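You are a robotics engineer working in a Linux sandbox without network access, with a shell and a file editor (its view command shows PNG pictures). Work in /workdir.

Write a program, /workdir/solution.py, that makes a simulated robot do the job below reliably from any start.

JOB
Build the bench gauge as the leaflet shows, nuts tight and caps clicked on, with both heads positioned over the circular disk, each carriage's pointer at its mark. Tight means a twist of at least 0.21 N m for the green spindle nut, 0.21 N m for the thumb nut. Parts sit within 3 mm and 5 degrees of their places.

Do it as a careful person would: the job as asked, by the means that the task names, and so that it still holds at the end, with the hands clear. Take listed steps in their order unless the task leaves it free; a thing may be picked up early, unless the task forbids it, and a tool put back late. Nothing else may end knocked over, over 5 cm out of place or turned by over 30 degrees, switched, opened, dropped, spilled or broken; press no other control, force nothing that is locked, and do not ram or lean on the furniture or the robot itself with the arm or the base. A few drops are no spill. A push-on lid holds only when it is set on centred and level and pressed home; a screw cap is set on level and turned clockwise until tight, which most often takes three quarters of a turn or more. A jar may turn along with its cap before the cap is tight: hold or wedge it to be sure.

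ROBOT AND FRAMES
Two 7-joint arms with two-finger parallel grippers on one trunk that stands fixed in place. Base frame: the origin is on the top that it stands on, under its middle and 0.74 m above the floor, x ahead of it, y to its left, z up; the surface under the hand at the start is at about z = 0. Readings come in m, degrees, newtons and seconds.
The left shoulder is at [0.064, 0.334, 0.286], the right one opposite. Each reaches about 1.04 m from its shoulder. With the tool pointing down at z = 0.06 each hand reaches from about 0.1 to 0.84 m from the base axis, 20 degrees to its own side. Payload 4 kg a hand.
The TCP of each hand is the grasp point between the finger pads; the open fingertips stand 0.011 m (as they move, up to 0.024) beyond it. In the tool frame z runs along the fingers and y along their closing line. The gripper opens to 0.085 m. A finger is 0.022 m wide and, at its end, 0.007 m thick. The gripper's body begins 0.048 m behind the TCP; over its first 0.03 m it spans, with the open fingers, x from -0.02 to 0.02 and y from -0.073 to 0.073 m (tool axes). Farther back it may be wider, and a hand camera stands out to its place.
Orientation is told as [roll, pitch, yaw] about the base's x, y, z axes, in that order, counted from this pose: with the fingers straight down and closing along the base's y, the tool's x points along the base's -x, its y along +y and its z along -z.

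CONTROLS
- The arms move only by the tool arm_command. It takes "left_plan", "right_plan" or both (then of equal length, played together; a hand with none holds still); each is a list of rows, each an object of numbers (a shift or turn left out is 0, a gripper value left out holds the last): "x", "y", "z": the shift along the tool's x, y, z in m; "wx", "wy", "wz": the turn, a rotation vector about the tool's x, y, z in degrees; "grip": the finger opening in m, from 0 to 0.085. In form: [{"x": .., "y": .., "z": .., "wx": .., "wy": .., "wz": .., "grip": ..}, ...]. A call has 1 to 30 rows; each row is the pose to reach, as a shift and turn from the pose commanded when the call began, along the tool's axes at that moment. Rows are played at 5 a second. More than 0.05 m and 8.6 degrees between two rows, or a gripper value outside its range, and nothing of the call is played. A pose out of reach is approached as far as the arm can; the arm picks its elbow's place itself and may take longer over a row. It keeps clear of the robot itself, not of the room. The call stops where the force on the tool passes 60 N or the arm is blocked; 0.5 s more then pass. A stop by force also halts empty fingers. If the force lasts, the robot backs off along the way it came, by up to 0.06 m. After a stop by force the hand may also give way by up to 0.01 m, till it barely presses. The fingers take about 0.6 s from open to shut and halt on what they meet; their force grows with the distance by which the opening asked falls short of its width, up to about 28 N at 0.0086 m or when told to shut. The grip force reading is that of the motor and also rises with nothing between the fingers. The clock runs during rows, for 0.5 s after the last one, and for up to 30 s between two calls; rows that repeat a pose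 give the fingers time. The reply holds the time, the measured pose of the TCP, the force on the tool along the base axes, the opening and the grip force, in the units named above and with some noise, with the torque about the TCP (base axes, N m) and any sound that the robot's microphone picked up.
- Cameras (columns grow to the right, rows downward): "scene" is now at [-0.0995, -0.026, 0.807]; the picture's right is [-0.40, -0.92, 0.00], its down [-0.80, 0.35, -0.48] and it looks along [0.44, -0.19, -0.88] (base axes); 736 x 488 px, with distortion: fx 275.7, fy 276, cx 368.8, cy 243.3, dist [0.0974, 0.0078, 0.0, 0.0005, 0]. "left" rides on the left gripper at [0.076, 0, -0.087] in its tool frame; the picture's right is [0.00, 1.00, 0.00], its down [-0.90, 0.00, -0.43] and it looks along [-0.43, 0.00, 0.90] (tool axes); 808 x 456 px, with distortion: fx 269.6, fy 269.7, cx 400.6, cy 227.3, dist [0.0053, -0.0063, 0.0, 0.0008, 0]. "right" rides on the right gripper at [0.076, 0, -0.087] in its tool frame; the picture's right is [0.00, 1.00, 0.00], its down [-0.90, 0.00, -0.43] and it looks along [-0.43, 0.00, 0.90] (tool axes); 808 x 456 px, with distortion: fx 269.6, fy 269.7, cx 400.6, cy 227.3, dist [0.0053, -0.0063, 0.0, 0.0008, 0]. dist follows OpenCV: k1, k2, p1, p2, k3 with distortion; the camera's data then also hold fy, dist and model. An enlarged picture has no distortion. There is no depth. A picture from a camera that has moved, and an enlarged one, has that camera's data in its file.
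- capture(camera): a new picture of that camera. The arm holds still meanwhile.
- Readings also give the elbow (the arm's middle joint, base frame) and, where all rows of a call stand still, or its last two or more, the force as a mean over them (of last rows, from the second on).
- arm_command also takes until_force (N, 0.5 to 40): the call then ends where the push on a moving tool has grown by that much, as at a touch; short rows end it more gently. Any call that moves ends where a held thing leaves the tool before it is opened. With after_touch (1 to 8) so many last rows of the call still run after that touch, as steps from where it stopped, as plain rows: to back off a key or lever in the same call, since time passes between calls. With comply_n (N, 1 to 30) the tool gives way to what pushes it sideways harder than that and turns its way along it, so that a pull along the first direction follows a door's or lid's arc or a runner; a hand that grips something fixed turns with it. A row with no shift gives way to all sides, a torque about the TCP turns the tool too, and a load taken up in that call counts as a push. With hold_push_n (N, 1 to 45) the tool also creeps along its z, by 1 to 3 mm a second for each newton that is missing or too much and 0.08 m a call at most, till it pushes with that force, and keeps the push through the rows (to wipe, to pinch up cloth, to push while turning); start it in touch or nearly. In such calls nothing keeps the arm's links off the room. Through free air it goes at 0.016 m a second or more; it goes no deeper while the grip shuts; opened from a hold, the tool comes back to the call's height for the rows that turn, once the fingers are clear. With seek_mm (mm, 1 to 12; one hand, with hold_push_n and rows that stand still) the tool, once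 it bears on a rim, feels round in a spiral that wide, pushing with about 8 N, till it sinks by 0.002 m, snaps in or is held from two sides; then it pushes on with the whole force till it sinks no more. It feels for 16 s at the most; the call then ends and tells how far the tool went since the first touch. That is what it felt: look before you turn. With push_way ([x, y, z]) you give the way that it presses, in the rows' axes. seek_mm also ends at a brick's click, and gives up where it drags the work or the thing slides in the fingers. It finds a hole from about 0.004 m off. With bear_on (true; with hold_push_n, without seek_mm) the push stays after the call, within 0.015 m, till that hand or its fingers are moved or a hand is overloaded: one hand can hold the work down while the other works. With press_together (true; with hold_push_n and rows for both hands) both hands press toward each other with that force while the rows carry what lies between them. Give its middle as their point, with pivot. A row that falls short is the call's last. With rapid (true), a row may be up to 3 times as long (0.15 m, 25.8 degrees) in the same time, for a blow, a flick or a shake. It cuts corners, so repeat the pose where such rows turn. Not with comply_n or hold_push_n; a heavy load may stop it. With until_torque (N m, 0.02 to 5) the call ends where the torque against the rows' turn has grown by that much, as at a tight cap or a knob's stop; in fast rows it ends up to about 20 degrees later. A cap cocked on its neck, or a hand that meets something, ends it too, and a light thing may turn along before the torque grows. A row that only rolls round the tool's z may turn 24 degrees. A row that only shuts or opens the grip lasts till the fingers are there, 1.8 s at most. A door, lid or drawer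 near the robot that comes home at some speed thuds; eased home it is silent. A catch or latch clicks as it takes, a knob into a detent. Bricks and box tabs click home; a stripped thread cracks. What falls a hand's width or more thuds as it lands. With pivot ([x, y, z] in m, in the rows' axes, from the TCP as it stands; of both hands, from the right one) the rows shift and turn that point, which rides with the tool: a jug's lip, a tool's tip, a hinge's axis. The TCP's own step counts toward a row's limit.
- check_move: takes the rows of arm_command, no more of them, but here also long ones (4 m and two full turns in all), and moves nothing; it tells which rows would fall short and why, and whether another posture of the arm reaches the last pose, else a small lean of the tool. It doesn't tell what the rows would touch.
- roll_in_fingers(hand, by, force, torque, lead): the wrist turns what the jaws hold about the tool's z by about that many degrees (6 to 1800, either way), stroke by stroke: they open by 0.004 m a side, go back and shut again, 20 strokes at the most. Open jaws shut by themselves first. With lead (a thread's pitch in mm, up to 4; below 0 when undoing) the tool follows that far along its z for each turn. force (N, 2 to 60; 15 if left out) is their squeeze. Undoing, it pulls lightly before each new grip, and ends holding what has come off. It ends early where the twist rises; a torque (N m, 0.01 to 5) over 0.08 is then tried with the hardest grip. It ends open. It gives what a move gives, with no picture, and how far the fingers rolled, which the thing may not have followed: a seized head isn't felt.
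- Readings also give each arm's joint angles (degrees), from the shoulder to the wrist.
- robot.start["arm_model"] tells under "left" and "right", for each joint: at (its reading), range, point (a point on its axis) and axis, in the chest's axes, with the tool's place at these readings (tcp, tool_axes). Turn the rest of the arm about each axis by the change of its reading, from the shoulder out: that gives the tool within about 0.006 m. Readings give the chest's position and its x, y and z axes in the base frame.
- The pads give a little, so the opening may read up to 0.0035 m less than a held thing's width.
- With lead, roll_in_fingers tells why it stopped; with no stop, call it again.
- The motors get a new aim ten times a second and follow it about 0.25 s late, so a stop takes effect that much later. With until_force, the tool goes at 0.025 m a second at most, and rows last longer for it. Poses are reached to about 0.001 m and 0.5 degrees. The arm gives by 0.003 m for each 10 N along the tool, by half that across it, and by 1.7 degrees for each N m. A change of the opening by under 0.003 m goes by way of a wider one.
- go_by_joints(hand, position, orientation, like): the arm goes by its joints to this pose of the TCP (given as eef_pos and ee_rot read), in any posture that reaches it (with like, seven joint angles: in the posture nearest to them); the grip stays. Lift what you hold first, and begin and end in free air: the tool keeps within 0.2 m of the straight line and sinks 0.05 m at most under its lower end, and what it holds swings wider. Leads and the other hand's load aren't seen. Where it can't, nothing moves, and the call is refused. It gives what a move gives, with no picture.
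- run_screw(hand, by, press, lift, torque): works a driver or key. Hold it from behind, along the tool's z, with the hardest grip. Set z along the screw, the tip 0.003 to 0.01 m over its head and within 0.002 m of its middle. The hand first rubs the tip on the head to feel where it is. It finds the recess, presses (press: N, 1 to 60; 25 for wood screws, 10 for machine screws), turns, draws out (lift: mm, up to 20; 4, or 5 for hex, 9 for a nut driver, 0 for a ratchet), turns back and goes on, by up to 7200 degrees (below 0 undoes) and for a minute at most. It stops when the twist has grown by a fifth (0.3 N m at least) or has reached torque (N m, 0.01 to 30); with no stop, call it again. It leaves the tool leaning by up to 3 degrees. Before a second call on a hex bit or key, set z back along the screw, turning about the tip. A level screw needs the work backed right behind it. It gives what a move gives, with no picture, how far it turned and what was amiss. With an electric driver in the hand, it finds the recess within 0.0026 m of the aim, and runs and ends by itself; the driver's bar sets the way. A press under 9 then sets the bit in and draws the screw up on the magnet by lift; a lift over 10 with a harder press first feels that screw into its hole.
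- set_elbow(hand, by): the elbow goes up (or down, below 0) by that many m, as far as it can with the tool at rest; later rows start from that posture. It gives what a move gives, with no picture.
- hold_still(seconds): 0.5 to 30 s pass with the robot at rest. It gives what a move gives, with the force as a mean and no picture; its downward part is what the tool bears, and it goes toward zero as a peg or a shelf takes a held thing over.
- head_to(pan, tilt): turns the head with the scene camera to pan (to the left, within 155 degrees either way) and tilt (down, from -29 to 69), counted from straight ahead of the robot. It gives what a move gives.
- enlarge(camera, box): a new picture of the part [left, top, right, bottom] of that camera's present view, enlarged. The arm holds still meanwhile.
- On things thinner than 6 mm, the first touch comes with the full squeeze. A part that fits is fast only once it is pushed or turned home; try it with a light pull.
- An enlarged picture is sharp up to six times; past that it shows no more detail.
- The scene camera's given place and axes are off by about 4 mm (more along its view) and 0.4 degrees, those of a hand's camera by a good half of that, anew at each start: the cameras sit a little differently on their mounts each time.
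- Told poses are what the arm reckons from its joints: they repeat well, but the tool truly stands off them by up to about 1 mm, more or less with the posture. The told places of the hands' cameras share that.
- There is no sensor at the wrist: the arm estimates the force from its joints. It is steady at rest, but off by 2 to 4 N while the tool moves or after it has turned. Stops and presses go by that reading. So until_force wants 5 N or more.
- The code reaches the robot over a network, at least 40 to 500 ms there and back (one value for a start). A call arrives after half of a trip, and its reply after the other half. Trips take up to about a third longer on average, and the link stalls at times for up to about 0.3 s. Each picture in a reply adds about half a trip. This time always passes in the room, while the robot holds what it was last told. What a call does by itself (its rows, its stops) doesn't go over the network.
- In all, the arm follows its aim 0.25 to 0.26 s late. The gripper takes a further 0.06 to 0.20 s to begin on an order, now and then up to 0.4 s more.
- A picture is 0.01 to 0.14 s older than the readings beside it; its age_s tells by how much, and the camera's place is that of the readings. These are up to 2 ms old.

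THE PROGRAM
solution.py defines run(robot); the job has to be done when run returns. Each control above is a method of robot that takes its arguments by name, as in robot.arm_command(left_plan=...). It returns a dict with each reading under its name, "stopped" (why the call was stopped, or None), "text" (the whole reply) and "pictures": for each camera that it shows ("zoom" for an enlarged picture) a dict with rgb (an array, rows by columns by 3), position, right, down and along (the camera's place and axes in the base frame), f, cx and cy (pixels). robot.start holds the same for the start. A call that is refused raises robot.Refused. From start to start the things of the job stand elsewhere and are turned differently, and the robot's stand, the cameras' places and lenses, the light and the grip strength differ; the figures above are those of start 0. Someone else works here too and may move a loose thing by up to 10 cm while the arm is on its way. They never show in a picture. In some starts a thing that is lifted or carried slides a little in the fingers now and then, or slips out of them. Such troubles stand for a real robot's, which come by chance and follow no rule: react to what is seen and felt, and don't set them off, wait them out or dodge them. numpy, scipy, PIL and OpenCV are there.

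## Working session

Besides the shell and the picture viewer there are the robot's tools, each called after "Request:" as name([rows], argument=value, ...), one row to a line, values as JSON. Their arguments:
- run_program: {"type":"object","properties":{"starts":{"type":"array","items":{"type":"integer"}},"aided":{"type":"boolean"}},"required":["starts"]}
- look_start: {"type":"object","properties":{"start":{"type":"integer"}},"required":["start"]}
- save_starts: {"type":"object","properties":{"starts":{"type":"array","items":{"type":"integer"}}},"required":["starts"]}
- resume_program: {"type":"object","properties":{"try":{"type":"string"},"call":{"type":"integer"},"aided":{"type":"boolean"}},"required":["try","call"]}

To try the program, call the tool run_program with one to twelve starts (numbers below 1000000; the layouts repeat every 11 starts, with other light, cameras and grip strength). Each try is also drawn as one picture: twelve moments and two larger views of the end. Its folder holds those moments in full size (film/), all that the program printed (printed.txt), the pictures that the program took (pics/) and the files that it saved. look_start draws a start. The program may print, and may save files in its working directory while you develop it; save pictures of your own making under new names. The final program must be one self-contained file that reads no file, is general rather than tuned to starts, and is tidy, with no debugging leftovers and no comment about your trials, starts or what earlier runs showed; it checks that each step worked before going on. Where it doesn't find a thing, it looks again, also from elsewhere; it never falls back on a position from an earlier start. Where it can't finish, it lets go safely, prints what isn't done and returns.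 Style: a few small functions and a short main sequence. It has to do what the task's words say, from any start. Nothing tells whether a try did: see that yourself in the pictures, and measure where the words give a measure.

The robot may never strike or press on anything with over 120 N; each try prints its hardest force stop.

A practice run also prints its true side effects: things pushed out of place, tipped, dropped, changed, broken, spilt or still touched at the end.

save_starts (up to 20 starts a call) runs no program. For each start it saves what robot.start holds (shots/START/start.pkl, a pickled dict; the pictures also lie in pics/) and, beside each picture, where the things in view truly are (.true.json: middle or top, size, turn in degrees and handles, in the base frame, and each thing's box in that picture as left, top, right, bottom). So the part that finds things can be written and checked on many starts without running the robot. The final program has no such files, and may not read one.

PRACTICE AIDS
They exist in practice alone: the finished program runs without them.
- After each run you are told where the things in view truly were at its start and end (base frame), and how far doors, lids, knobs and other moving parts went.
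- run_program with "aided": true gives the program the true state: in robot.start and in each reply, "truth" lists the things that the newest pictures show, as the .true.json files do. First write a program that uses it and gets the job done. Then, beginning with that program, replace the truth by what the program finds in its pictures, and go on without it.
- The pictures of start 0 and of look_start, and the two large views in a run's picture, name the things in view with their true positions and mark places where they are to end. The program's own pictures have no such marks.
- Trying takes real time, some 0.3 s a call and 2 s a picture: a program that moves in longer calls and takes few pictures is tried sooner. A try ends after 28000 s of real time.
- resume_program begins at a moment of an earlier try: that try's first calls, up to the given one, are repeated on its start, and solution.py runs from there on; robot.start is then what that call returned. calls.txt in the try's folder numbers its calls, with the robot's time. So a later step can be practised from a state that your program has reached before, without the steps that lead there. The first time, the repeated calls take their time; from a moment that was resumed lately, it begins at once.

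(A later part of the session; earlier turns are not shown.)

View /workdir/view/m.png

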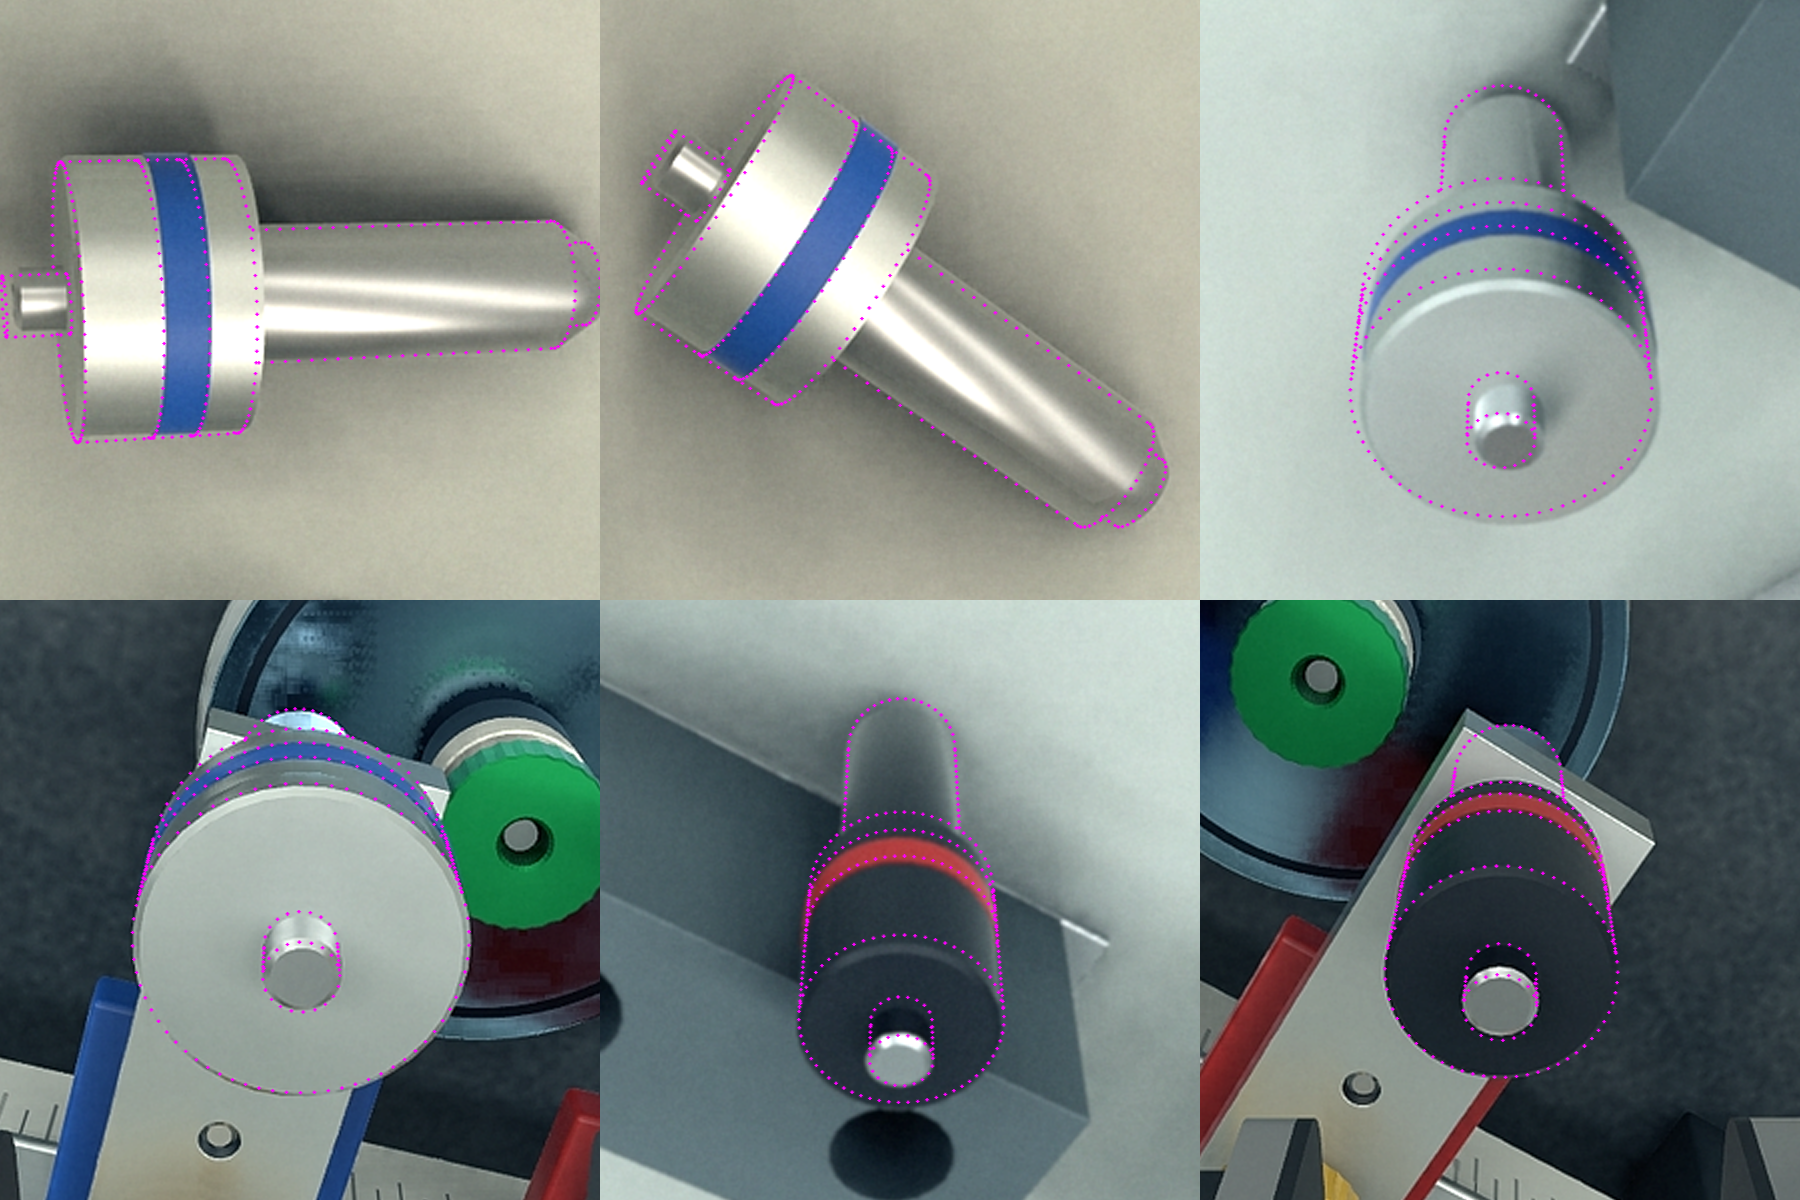

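```bash
cd /workdir; ls; wc -l dev/*.py; cat mk.sh ed.py lg.sh; cat dev/a_head.py
```

```text
C0.pkl
__pycache__
dev
ed.py
geo.py
lg.sh
lst.py
mk.sh
mont.py
off.py
old
pics
plan_test.py
prof.py
runs
shots
solution.py
start0
t.py
t1.py
t2.py
t3.py
t4.py
t5.py
t6.py
t7.py
tri.py
view
vv.py
  182 dev/a_head.py
  151 dev/b_view.py
  126 dev/c_parts.py
  195 dev/d_arm.py
   37 dev/dbg.py
  111 dev/e_ways.py
  109 dev/f_find.py
  219 dev/g_cell.py
  308 dev/h_hand.py
  196 dev/i_job.py
   15 dev/t_cal.py
   31 dev/t_probe.py
    8 dev/t_survey.py
 1688 total
#!/bin/bash
# mk.sh [extra files]: build solution.py
cd /workdir; cat dev/[a-k]_*.py "$@" > solution.py; python -m pyflakes solution.py 2>/dev/null | head; python -m py_compile solution.py && wc -l solution.py
def sub(f,a,b):
    f='/workdir/dev/'+f; s=open(f).read(); assert s.count(a)==1,(f,s.count(a),a); open(f,'w').write(s.replace(a,b))
def swap(f,start,end,new):
    f='/workdir/dev/'+f; s=open(f).read(); assert s.count(start)==1,(f,s.count(start),start); i=s.index(start); j=s.index(end,i+1) if end else len(s); open(f,'w').write(s[:i]+new+s[j:])
#!/bin/bash
# lg.sh RUN [from-pattern]: the log without plain moves
sed -n "/${2:-.}/,\$p" runs/$1/log.txt | awk '/ look /{lk=$4; next} /^[0-9]+ [rl] (arm_c|go_by|check)/ && !/stopped in|heard|REFUSED|fall short/{next} {print (lk?"[v" lk "] ":"") $0; lk=""}' | sed -E 's/array\(//g; s/\)//g; s/  +/ /g; s/; the commanded pose is now the measured one//g; s/ \[.stopped: stopped in[^,]*//' | cut -c1-${3:-200}
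"""Builds the bench gauge of the leaflet with two arms and their hand cameras."""
from dataclasses import dataclass, field
from functools import lru_cache
from itertools import product

import cv2
import numpy as np
from scipy.ndimage import map_coordinates
from scipy.optimize import least_squares, minimize
from scipy.spatial.transform import Rotation

MM = 0.001
X, Y, UP = np.eye(3)
DOWN = np.diag([-1.0, 1.0, -1.0])       # tool axes with the fingers straight down
OPEN = 0.085


class Mishap(Exception):
    """Something went wrong that another try may put right."""


class Failed(Exception):
    """A step that could not be done."""


# ---------------------------------------------------------------- geometry

def vec(*values):
    return np.array(values, float)


def length(v):
    return float(np.linalg.norm(v))


def unit(v):
    return v / length(v)


def turn(axis, degrees):
    return Rotation.from_rotvec(np.radians(degrees) * np.asarray(axis, float)).as_matrix()


def swing_between(a, b):
    """The rotation vector, in degrees and in a's axes, that takes axes a to axes b."""
    return Rotation.from_matrix(a.T @ b).as_rotvec(degrees=True)


def angle_between(a, b):
    return float(np.degrees(np.arccos(np.clip(unit(a) @ unit(b), -1, 1))))


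def heading(degrees):
    return vec(np.cos(np.radians(degrees)), np.sin(np.radians(degrees)), 0)


def bearing(v):
    return float(np.degrees(np.arctan2(v[1], v[0])))


def wrap(angle, period=360.0):
    return (angle + period / 2) % period - period / 2


def apart(a, b):
    """Distance in plan view."""
    return float(np.hypot(a[0] - b[0], a[1] - b[1]))


def at_height(p, z):
    return vec(p[0], p[1], z)


@dataclass(eq=False)
class Pose:
    at: np.ndarray
    axes: np.ndarray = field(default_factory=lambda: np.eye(3))

    def __matmul__(self, other):
        return Pose(self.of(other.at), self.axes @ other.axes)

    def __add__(self, shift):
        return Pose(self.at + shift, self.axes)

    def of(self, points):
        return points @ self.axes.T + self.at

    def inverse(self):
        return Pose(-self.at @ self.axes, self.axes.T)

    def spun(self, degrees):
        return Pose(self.at, self.axes @ turn(UP, degrees))

    def backed(self, distance):
        return self + -distance * self.axes[:, 2]

    @property
    def tilt(self):
        return angle_between(self.axes[:, 2], UP)


def between(poses, step, swing):
    """Poses that lead from the first through the others, at most step and swing apart."""
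    dense = []
    for a, b in zip(poses, poses[1:]):
        spin = swing_between(a.axes, b.axes)
        n = max(1, int(np.ceil(max(length(b.at - a.at) / step, length(spin) / swing))))
        dense += [Pose(a.at + (b.at - a.at) * k / n, a.axes @ turn(spin, k / n)) for k in range(1, n + 1)]
    return dense


@dataclass(eq=False)
class Solid:
    """A box, or a drum round its z axis."""
    pose: Pose
    half: np.ndarray
    round: bool = False
    chamfer: float = 0.0                # of a drum's upper edge, in mm

    def skin(self, spacing):
        """Points all over its surface."""
        ticks = [np.linspace(-1, 1, int(np.ceil(2 * h / spacing)) + 1) for h in self.half]
        points = np.array(list(product(*ticks)))
        points = points[np.abs(points).max(1) > 0.999]
        if self.round:
            flat = points[:, :2]
            flat *= (np.abs(flat).max(1) / np.maximum(np.linalg.norm(flat, axis=1), 1e-9))[:, None]
        return self.pose.of(points * self.half)


def block(x0, x1, y0, y1, z0, z1):
    """A box between bounds given in mm."""
    low, high = vec(x0, y0, z0) * MM, vec(x1, y1, z1) * MM
    return Solid(Pose((low + high) / 2), np.abs(high - low) / 2)


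def drum(radius, z0, z1, x=0.0, y=0.0, chamfer=0.0):
    """An upright cylinder, given in mm."""
    return Solid(Pose(vec(x, y, (z0 + z1) / 2) * MM), vec(radius, radius, (z1 - z0) / 2) * MM, True, chamfer)


def placed(solids, pose):
    return [Solid(pose @ s.pose, s.half, s.round) for s in solids]


class Room:
    """A set of solids to measure distances to."""

    def __init__(self, solids):
        self.solids = list(solids)
        self.centres = np.array([s.pose.at for s in self.solids])[:, None]
        self.axes = np.array([s.pose.axes for s in self.solids])
        self.halves = np.array([s.half for s in self.solids])[:, None]
        self.round = np.array([s.round for s in self.solids])

    def __add__(self, solids):
        return Room(self.solids + solids)

    def distance(self, points):
        local = np.abs((points.reshape(-1, 3) - self.centres) @ self.axes)
        local[self.round, :, 0] = np.hypot(local[self.round, :, 0], local[self.round, :, 1])
        local[self.round, :, 1] = 0
        over = local - self.halves
        signed = np.sqrt((np.maximum(over, 0) ** 2).sum(-1)) + np.minimum(over.max(-1), 0)
        return signed.min(0).reshape(points.shape[:-1])

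    def reach(self, starts, ends):
        """For each line from a start to its end, the share of it that runs free before it enters a solid."""
        origin = (starts - self.centres) @ self.axes
        way = (ends - starts) @ self.axes + 1e-12
        half = self.halves - 0.2 * MM
        near, far = (-np.sign(way) * half - origin) / way, (np.sign(way) * half - origin) / way
        o, w, radius = origin[self.round, :, :2], way[self.round, :, :2], half[self.round, :, 0]
        closest = -(o * w).sum(-1) / (w * w).sum(-1)
        chord = (radius ** 2 - ((o + closest[..., None] * w) ** 2).sum(-1)) / (w * w).sum(-1)
        chord = np.where(chord > 0, np.sqrt(np.abs(chord)), -1)
        near[self.round, :, :2], far[self.round, :, :2] = (closest - chord)[..., None], (closest + chord)[..., None]
        enter, leave = near.max(-1), far.min(-1)
        return np.where((enter < leave) & (leave > 0), np.clip(enter, 0, 1), 1).min(0)

    def hides(self, points, eye):
        return self.reach(points + 0.002 * (eye - points), np.broadcast_to(eye, points.shape)) < 1
```

```bash
cd /workdir; cat dev/c_parts.py dev/d_arm.py
```

```text
# ---------------------------------------------------------------- the things of the job

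@dataclass(eq=False)
class Kind:
    """What a thing looks like and how it is held, in its own frame: z along its axis, the origin at its foot."""
    name: str
    solids: list
    marks: list                     # edges that the solids do not have
    colour: str
    paint: np.ndarray               # an outline whose points have that colour
    count: int = 1
    width: float = 0.0              # between the fingers
    tips: tuple = ()                # heights for the fingertips, the best first
    period: float = 0.0             # degrees after which it looks the same again; 0 if round
    spots: tuple = (0.0,)           # places along its x where it can be gripped
    straight: bool = False          # has to be held along its axis to be fitted
    printed: bool = False           # has no edges but its marks
    rests_on: tuple = ()            # (tilt, height of the foot) for each way in which it can lie tipped over

    def __post_init__(self):
        self.skin = np.vstack([solid.skin(12 * MM) for solid in self.solids])
        self.height = self.skin[:, 2].max()
        self.middle = self.paint[:, 2].mean() * UP
        self.radius = np.hypot(*self.skin.T[:2]).max()

    def outline(self, eye):
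        """Its edges, with those that a drum has only for an eye at that place in its frame."""
        rows = list(self.marks)
        for solid in () if self.printed else self.solids:
            (x, y, z), (a, b, c) = solid.pose.at / MM, solid.half / MM
            if solid.round:
                rows += [circle(a, z - c, x, y), circle(a - solid.chamfer, z + c, x, y)]
                rows += [circle(a, z + c - solid.chamfer, x, y)] * (solid.chamfer > 0)
                sight = eye / MM - (x, y, 0)
                if np.hypot(*sight[:2]) > 1.2 * a:
                    spread = np.degrees(np.arccos(a / np.hypot(*sight[:2])))
                    flanks = [a * heading(bearing(sight) + side * spread) + (x, y, z) for side in (-1, 1)]
                    rows += [line(p - c * UP, p + c * UP) for p in flanks]
            else:
                corners = [(x - a, y - b), (x + a, y - b), (x + a, y + b), (x - a, y + b)]
                rows += [polygon(corners, z - c), polygon(corners, z + c)]
        return np.vstack(rows)


def washer(name, radius, height, bore, colour, boss=0, **more):
    """A ring, on a narrower boss if it is a nut."""
    body = [drum(radius, boss, height, chamfer=0.55)] + [drum(9, 0, boss)] * (boss > 0)
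    return Kind(name, body, [circle(bore + 1, height)], colour,
                circle((radius + bore) / 2, height), width=2 * radius * MM, **more)


def plug(name, radius, height, colour, **more):
    return Kind(name, [drum(radius, 0, height, chamfer=1.2)], [], colour,
                np.vstack([circle(radius / 2, height), circle(radius, height / 2)]), width=2 * radius * MM,
                rests_on=((90, radius * MM), (180, height * MM)), **more)


def head(name, radius, shoulder, top, band, colour, **more):
    return Kind(name, [drum(7, 0, 6), drum(10.7, 6, shoulder), drum(radius, shoulder, top), drum(4.8, top, top + 10)],
                [circle(radius, z) for z in band], colour, circle(radius, np.mean(band)), width=2 * radius * MM, **more)


PIN_BEARINGS, PIN_RADIUS = (0, 120, 240), 48.5
PINS = [PIN_RADIUS * heading(a)[:2] for a in PIN_BEARINGS]

RING = washer("spacer ring", 24, 10, 13.5, "yellow", tips=(2,), rests_on=((90, 0.024),))
TURNTABLE = Kind("turntable", [drum(62, 0, 10), drum(21.7, 10, 28), *(drum(3, 10, 19, *p) for p in PINS)],
                 [circle(61.7, 10), circle(21.7, 28), polygon([16.3 * heading(a)[:2] for a in PIN_BEARINGS], 28),
                  *(circle(2.6, 19, *p)[::2] for p in PINS)],
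                 "plain", circle(35, 10), width=0.0435, tips=(13,), period=120, printed=True)
REST = plug("disk rest", 8, 18, "yellow", count=3, tips=(5, 9))
DISK = Kind("disk", [drum(60, 0, 4), drum(16, 4, 20)], [circle(4.7, 20), circle(54.3, 4), circle(52.2, 4)],
            "dark", circle(11, 20), width=0.032, tips=(8,))
COLLAR = washer("clamp collar", 16, 10, 4.4, "plain", tips=(2,), rests_on=((90, 0.016),))
GREEN_NUT = washer("green spindle nut", 16.3, 15, 4.2, "green", boss=4.5, tips=(4,), straight=True, rests_on=((90, 0.0163),))
BRACKET = Kind("head bracket", [block(-58.5, 58.5, -18, 18, 0, 12)],
               [circle(11.5, 12, 40.8), circle(3.5, 12, -6.1), circle(4.6, 12, -34.7)], "plain", circle(8, 12, 12),
               count=2, width=0.036, tips=(2,), period=360, spots=(-0.01, 0.015, -0.035, 0.04))
THUMB_NUT = washer("thumb nut", 14.8, 15, 4.2, "yellow", boss=4.5, count=2, tips=(4,), straight=True, rests_on=((90, 0.0148),))
SENSOR_HEAD = head("sensor head", 22, 62, 88, (69.3, 76.2), "blue", tips=(67, 75, 80), rests_on=((78, 0.009),))
ARM_HEAD = head("arm head", 16, 62, 100, (68, 76.6), "red", tips=(75, 83, 67), rests_on=((85, 0.010),))
FILTER_CAP = plug("filter cap", 11, 22, "blue", tips=(6, 10), straight=True)
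LAMP_CAP = plug("lamp cap", 11, 22, "red", tips=(6, 10), straight=True)
LOOSE = (RING, TURNTABLE, REST, DISK, COLLAR, GREEN_NUT, BRACKET, THUMB_NUT, SENSOR_HEAD, ARM_HEAD, FILTER_CAP, LAMP_CAP)

RACK = Kind("rack", [block(-62.5, 62.5, -26, 26, 0, 72)], [circle(12, 72, -34.6), circle(12, 72, 34.6)],
            "dark", circle(10, 72), period=180)

# The gauge's frame has its origin on the bench under the spindle, and x away from the bridge.
FLANGE = Kind("flange", [drum(27.3, 28, 40)], [], "plain", circle(22, 40))
STAND = [drum(13, 40, 77), drum(4, 77, 117.5),
         block(-124, 73, -190, 190, 0, 28), block(-116, -76, -175, 175, 101, 140), block(-157, -117, -180, 180, 141, 148.5),
         *(block(-120, -72, side * 140, side * 180, 0, 150) for side in (-1, 1)),
         *(block(-58, -34, side * 190, side * 212, 0, 7) for side in (-1, 1))]
RAIL = -0.076                           # the x of the carriages' studs
SIDES = {"blue": 1, "red": -1}
CARRIAGES = {colour: Kind(colour + " carriage", [block(-35, 42.5, -24.7, 24.7, 145, 155), drum(4, 155, 175), drum(3, 155, 164, 29)],
                          [line((-35, side * 7.5, 152), (-57.5, 0, 152)) for side in (-1, 1)], colour, circle(17, 155),
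                          width=0.05, tips=(147,), period=360) for colour in SIDES}
MARKS = {colour: Kind(colour + " mark", [block(-78, -58, -8, 8, 149.1, 149.2)],
                      [polygon([(-78, -7.9), (-78, 7.9), (-58, 0)], 149.2)], colour, circle(2, 149.2, -71), printed=True)
         for colour in SIDES}

BENCH = vec(-0.10, -0.84), vec(0.53, 0.42)          # corners of the area where things may lie
SURROUNDINGS = [block(-900, 900, -1500, 1500, -200, 0),                             # the bench
                drum(52, 0, 120), drum(20, 0, 900),                                 # the trunk
                drum(48, 0, 360, 60, 330), drum(48, 0, 360, 60, -330),              # the arms' feet
                block(-200, 40, -880, -420, 0, 280)]                                # the leaflet's easel


@dataclass(eq=False)
class Thing:
    kind: Kind
    pose: Pose
    score: float = 1.0
    fitted: bool = False

    @property
    def solids(self):
        return placed(self.kind.solids, self.pose)

    @property
    def middle(self):
        return self.pose.of(self.kind.middle)


# ---------------------------------------------------------------- arms

CAMERA = Pose(vec(0.076, 0, -0.087), np.array([[0, 1, 0], [-0.9026, 0, -0.4305], [-0.4305, 0, 0.9026]]).T)
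ROW_KEYS = ("x", "y", "z", "wx", "wy", "wz")
STRETCH = 0.255, 0.705                  # the least and the most from the shoulder to the wrist
WRIST = 0.31                            # from the TCP back to the wrist's middle


def tool(yaw, lean=0.0):
    """Tool axes: yaw about the vertical; lean tips the hand's back away from its camera."""
    return turn(UP, yaw) @ turn(Y, lean) @ DOWN


def tip_reach(opening):
    """How far the fingertips stand beyond the TCP at an opening."""
    return 0.0572 * np.sqrt(1 - ((opening / 2 - 0.005) / 0.0572) ** 2) - 0.0322


def finger_solids(opening):
    gap, tip = opening / 2 / MM, tip_reach(opening) / MM
    return [block(-half, half, side * (gap + inner), side * (gap + outer), back, front) for side in (-1, 1)
            for half, inner, outer, back, front in ((11, 0, 7, tip - 7, tip), (11, 0, 14, tip - 38, tip - 7),
                                                    (14, 5, 32, -48, tip - 38))]


def finger_edges():
    """The straight edges of the open fingers that the camera sees, in the tool frame."""
    gap, back = 42.6, tip_reach(OPEN) / MM - 37.5
    return np.vstack([line((x0, side * (gap + y0), back), (x1, side * (gap + y1), back + run)) for side in (-1, 1)
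                      for x0, y0, x1, y1, run in ((11, 0, 11, 0, 31), (11, 1.5, 11, 1.5, 31), (11, 6.6, 11, 6.6, 31),
                                                  (-11, 0, -11, 0, 31), (11, 0, -11, 0, 0), (11, 1.5, 11, 6.6, 0))])


@lru_cache(maxsize=None)
def hand_points(opening):
    """Points on the fingers, and points on the rest of the hand, in the tool frame."""
    knee, knuckle = 35 + 460 * opening, 62 + 140 * opening
    body = [block(-20, 20, -knee, knee, -60, -48), block(-20, 20, -knuckle, knuckle, -95, -60), drum(40, -135, -80),
            drum(46, -350, -135), block(40, 100, -16, 16, -114, -78), block(0, 80, -46, 46, -158, -137),
            block(-54, 0, -25, 25, -118, -80)]
    return (np.vstack([s.skin(13 * MM) for s in finger_solids(opening)]),
            np.vstack([s.skin(24 * MM if s.round else 20 * MM) for s in body]))


class Chain:
    """The joints of one arm, to tell postures beforehand."""

    def __init__(self, model, chest):
        self.at, self.limits = np.array(model["at"]), np.array(model["range"]).T
        self.points, self.directions = np.array(model["point"]) + chest, np.array(model["axis"])
        self.tool = Pose(np.array(model["tcp"]) + chest, np.array(model["tool_axes"]).T)
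        self.shoulder = self.points[1]

    def forward(self, angles):
        """The tool's pose, and each joint's place and direction."""
        spins = Rotation.from_rotvec(self.directions * np.radians(angles - self.at)[:, None]).as_matrix()
        link, places, directions = Pose(np.zeros(3)), [], []
        for point, direction, spin in zip(self.points, self.directions, spins):
            places.append(link.of(point))
            directions.append(link.axes @ direction)
            link = link @ Pose(point - spin @ point, spin)
        return link @ self.tool, np.array(places), np.array(directions)

    def stretch(self, pose):
        return length(pose.backed(WRIST).at - self.shoulder)

    def posture(self, pose, margin=5.0):
        """Joint angles for a pose with the elbow up, or None if that brings a joint near its end."""
        if not STRETCH[0] < self.stretch(pose) < STRETCH[1]:
            return None
        angles = vec(self.directions[0, 2] * bearing(pose.backed(WRIST).at - self.shoulder), 25, 0, 95, 0, 60, 0)
        free = [0, 1, 3, 4, 5, 6]
        for _ in range(25):
            now, places, directions = self.forward(angles)
            error = np.r_[pose.at - now.at, 0.2 * Rotation.from_matrix(pose.axes @ now.axes.T).as_rotvec()]
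            if length(error) < 0.5 * MM:
                angles = wrap(angles)
                inside = np.all((angles > self.limits[0] + margin) & (angles < self.limits[1] - margin))
                return angles if inside and abs(angles[4]) < 100 else None
            jacobian = np.c_[np.cross(directions, now.at - places), 0.2 * directions][free].T
            step = np.degrees(np.linalg.solve(jacobian.T @ jacobian + 1e-5 * np.eye(6), jacobian.T @ error))
            angles[free] += step * min(1, 40 / np.abs(step).max())
        return None


class Arm:
    """One arm with its gripper and camera; keeps the newest readings."""

    def __init__(self, robot, side):
        self.robot, self.side, self.reply = robot, side, robot.start
        self.lens = robot.start["pictures"][side]
        self.chain = Chain(robot.start["arm_model"][side], np.array(robot.start["chest position"]))
        self.fix, self.bias = np.zeros(6), np.zeros(3)
        self.aim = self.pose                    # the commanded pose, which rows count from
        self.parked = False

    def call(self, control, **arguments):
        reply = getattr(self.robot, control)(**arguments)
        if self.side + "_eef_pos" in reply:
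            self.reply = reply
        return reply

    def reading(self, name):
        return np.array(self.reply[f"{self.side}_{name}"], float)

    @property
    def pose(self):
        return Pose(self.reading("eef_pos") - self.bias,
                    Rotation.from_euler("xyz", self.reading("ee_rot"), degrees=True).as_matrix() @ DOWN)

    @property
    def width(self):
        return float(self.reading("grip_width"))

    def play(self, rows, **options):
        return self.call("arm_command", **{self.side + "_plan": rows}, **options)

    def row(self, pose):
        shift, spin = self.aim.inverse().of(pose.at), swing_between(self.aim.axes, pose.axes)
        return dict(zip(ROW_KEYS, map(float, (*shift, *spin))))

    def reaim(self, goal=None):
        """Pull the reckoned aim toward the readings: a little after a free move to a goal, else all the way."""
        now = self.pose
        if goal is None or length(now.at - goal.at) > 3 * MM:
            self.aim = now
        else:
            self.aim = Pose(goal.at + 0.35 * (now.at - goal.at), goal.axes @ turn(swing_between(goal.axes, now.axes), 0.35))

    def follow(self, poses, step=0.045, swing=8.0, grip=None, **options):
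        """Go through the poses; returns why the arm stopped short, or None."""
        dense = between([self.aim, *poses], step, swing)
        while dense:
            count = next((k for k, pose in enumerate(dense[:30])
                          if length(swing_between(self.aim.axes, pose.axes)) > 100), 30)
            part, dense = dense[:count], dense[count:]
            rows = [self.row(pose) if grip is None else dict(self.row(pose), grip=float(grip)) for pose in part]
            reply = self.play(rows, **options)
            if reply["stopped"] or length(self.pose.at - part[-1].at) > 6 * MM:
                self.reaim()
                return reply["stopped"] or "it fell short"
            self.reaim(part[-1])
        return None

    def go(self, poses, **options):
        why = self.follow(poses, **options)
        if why:
            raise Mishap(f"the {self.side} arm stopped: {why}")

    def hurry(self, poses, grip=None):
        self.go([*poses, poses[-1]], step=0.09, swing=16.0, rapid=True, grip=grip)

    def settle(self, pose):
        """Take out what is left of the pose error."""
        for _ in range(4):
            if apart(self.pose.at, pose.at) < 0.45 * MM:
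                break
            self.go([pose])

    def jump(self, pose):
        """Go by the joints, which also brings the elbow back up."""
        angles = Rotation.from_matrix(pose.axes @ DOWN).as_euler("xyz", degrees=True)
        try:
            self.call("go_by_joints", hand=self.side, position=(pose.at + self.bias).tolist(),
                      orientation=angles.tolist(), like=self.chain.posture(pose).tolist())
        except self.robot.Refused as refusal:
            raise Mishap(f"the {self.side} arm has no way there: {refusal}")
        self.reaim(pose)
        if length(self.pose.at - pose.at) > 10 * MM:
            raise Mishap(f"the {self.side} arm did not arrive")

    def reaches(self, poses):
        """Whether the robot itself finds these poses in reach from here."""
        reply = self.call("check_move", **{self.side + "_plan": [self.row(pose) for pose in poses]})
        return "fall short" not in reply["text"]

    def grip(self, opening):
        self.play([{"grip": float(np.clip(opening, 0, OPEN))}])
        return self.width

    def look(self, point, span):
        """An enlarged picture, about span high, around a point; the camera is placed by the tool's own reading."""
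        self.call("hold_still", seconds=0.5)
        local = (self.pose @ CAMERA).inverse().of(point)
        frame = np.array(self.lens["rgb"].shape[1::-1])
        half = np.clip(span / 2 * self.lens["f"] / local[2], frame[1] / 12, frame[1] / 2) * frame / frame[1]
        middle = np.clip(local[:2] / local[2] * self.lens["f"] + (self.lens["cx"], self.lens["cy"]), half, frame - half)
        box = [int(v) for v in (*(middle - half), *(middle + half))]
        picture = self.call("enlarge", camera=self.side, box=box)["pictures"]["zoom"]
        axes = View(picture).axes @ CAMERA.axes.T
        picture = dict(picture, position=self.reading("eef_pos") + axes @ CAMERA.at)
        palm = [block(-20, 20, -74, 74, -95, -48)]
        return View(picture, self.fix, self.bias, placed(finger_solids(min(self.width, OPEN)) + palm, self.pose))
```

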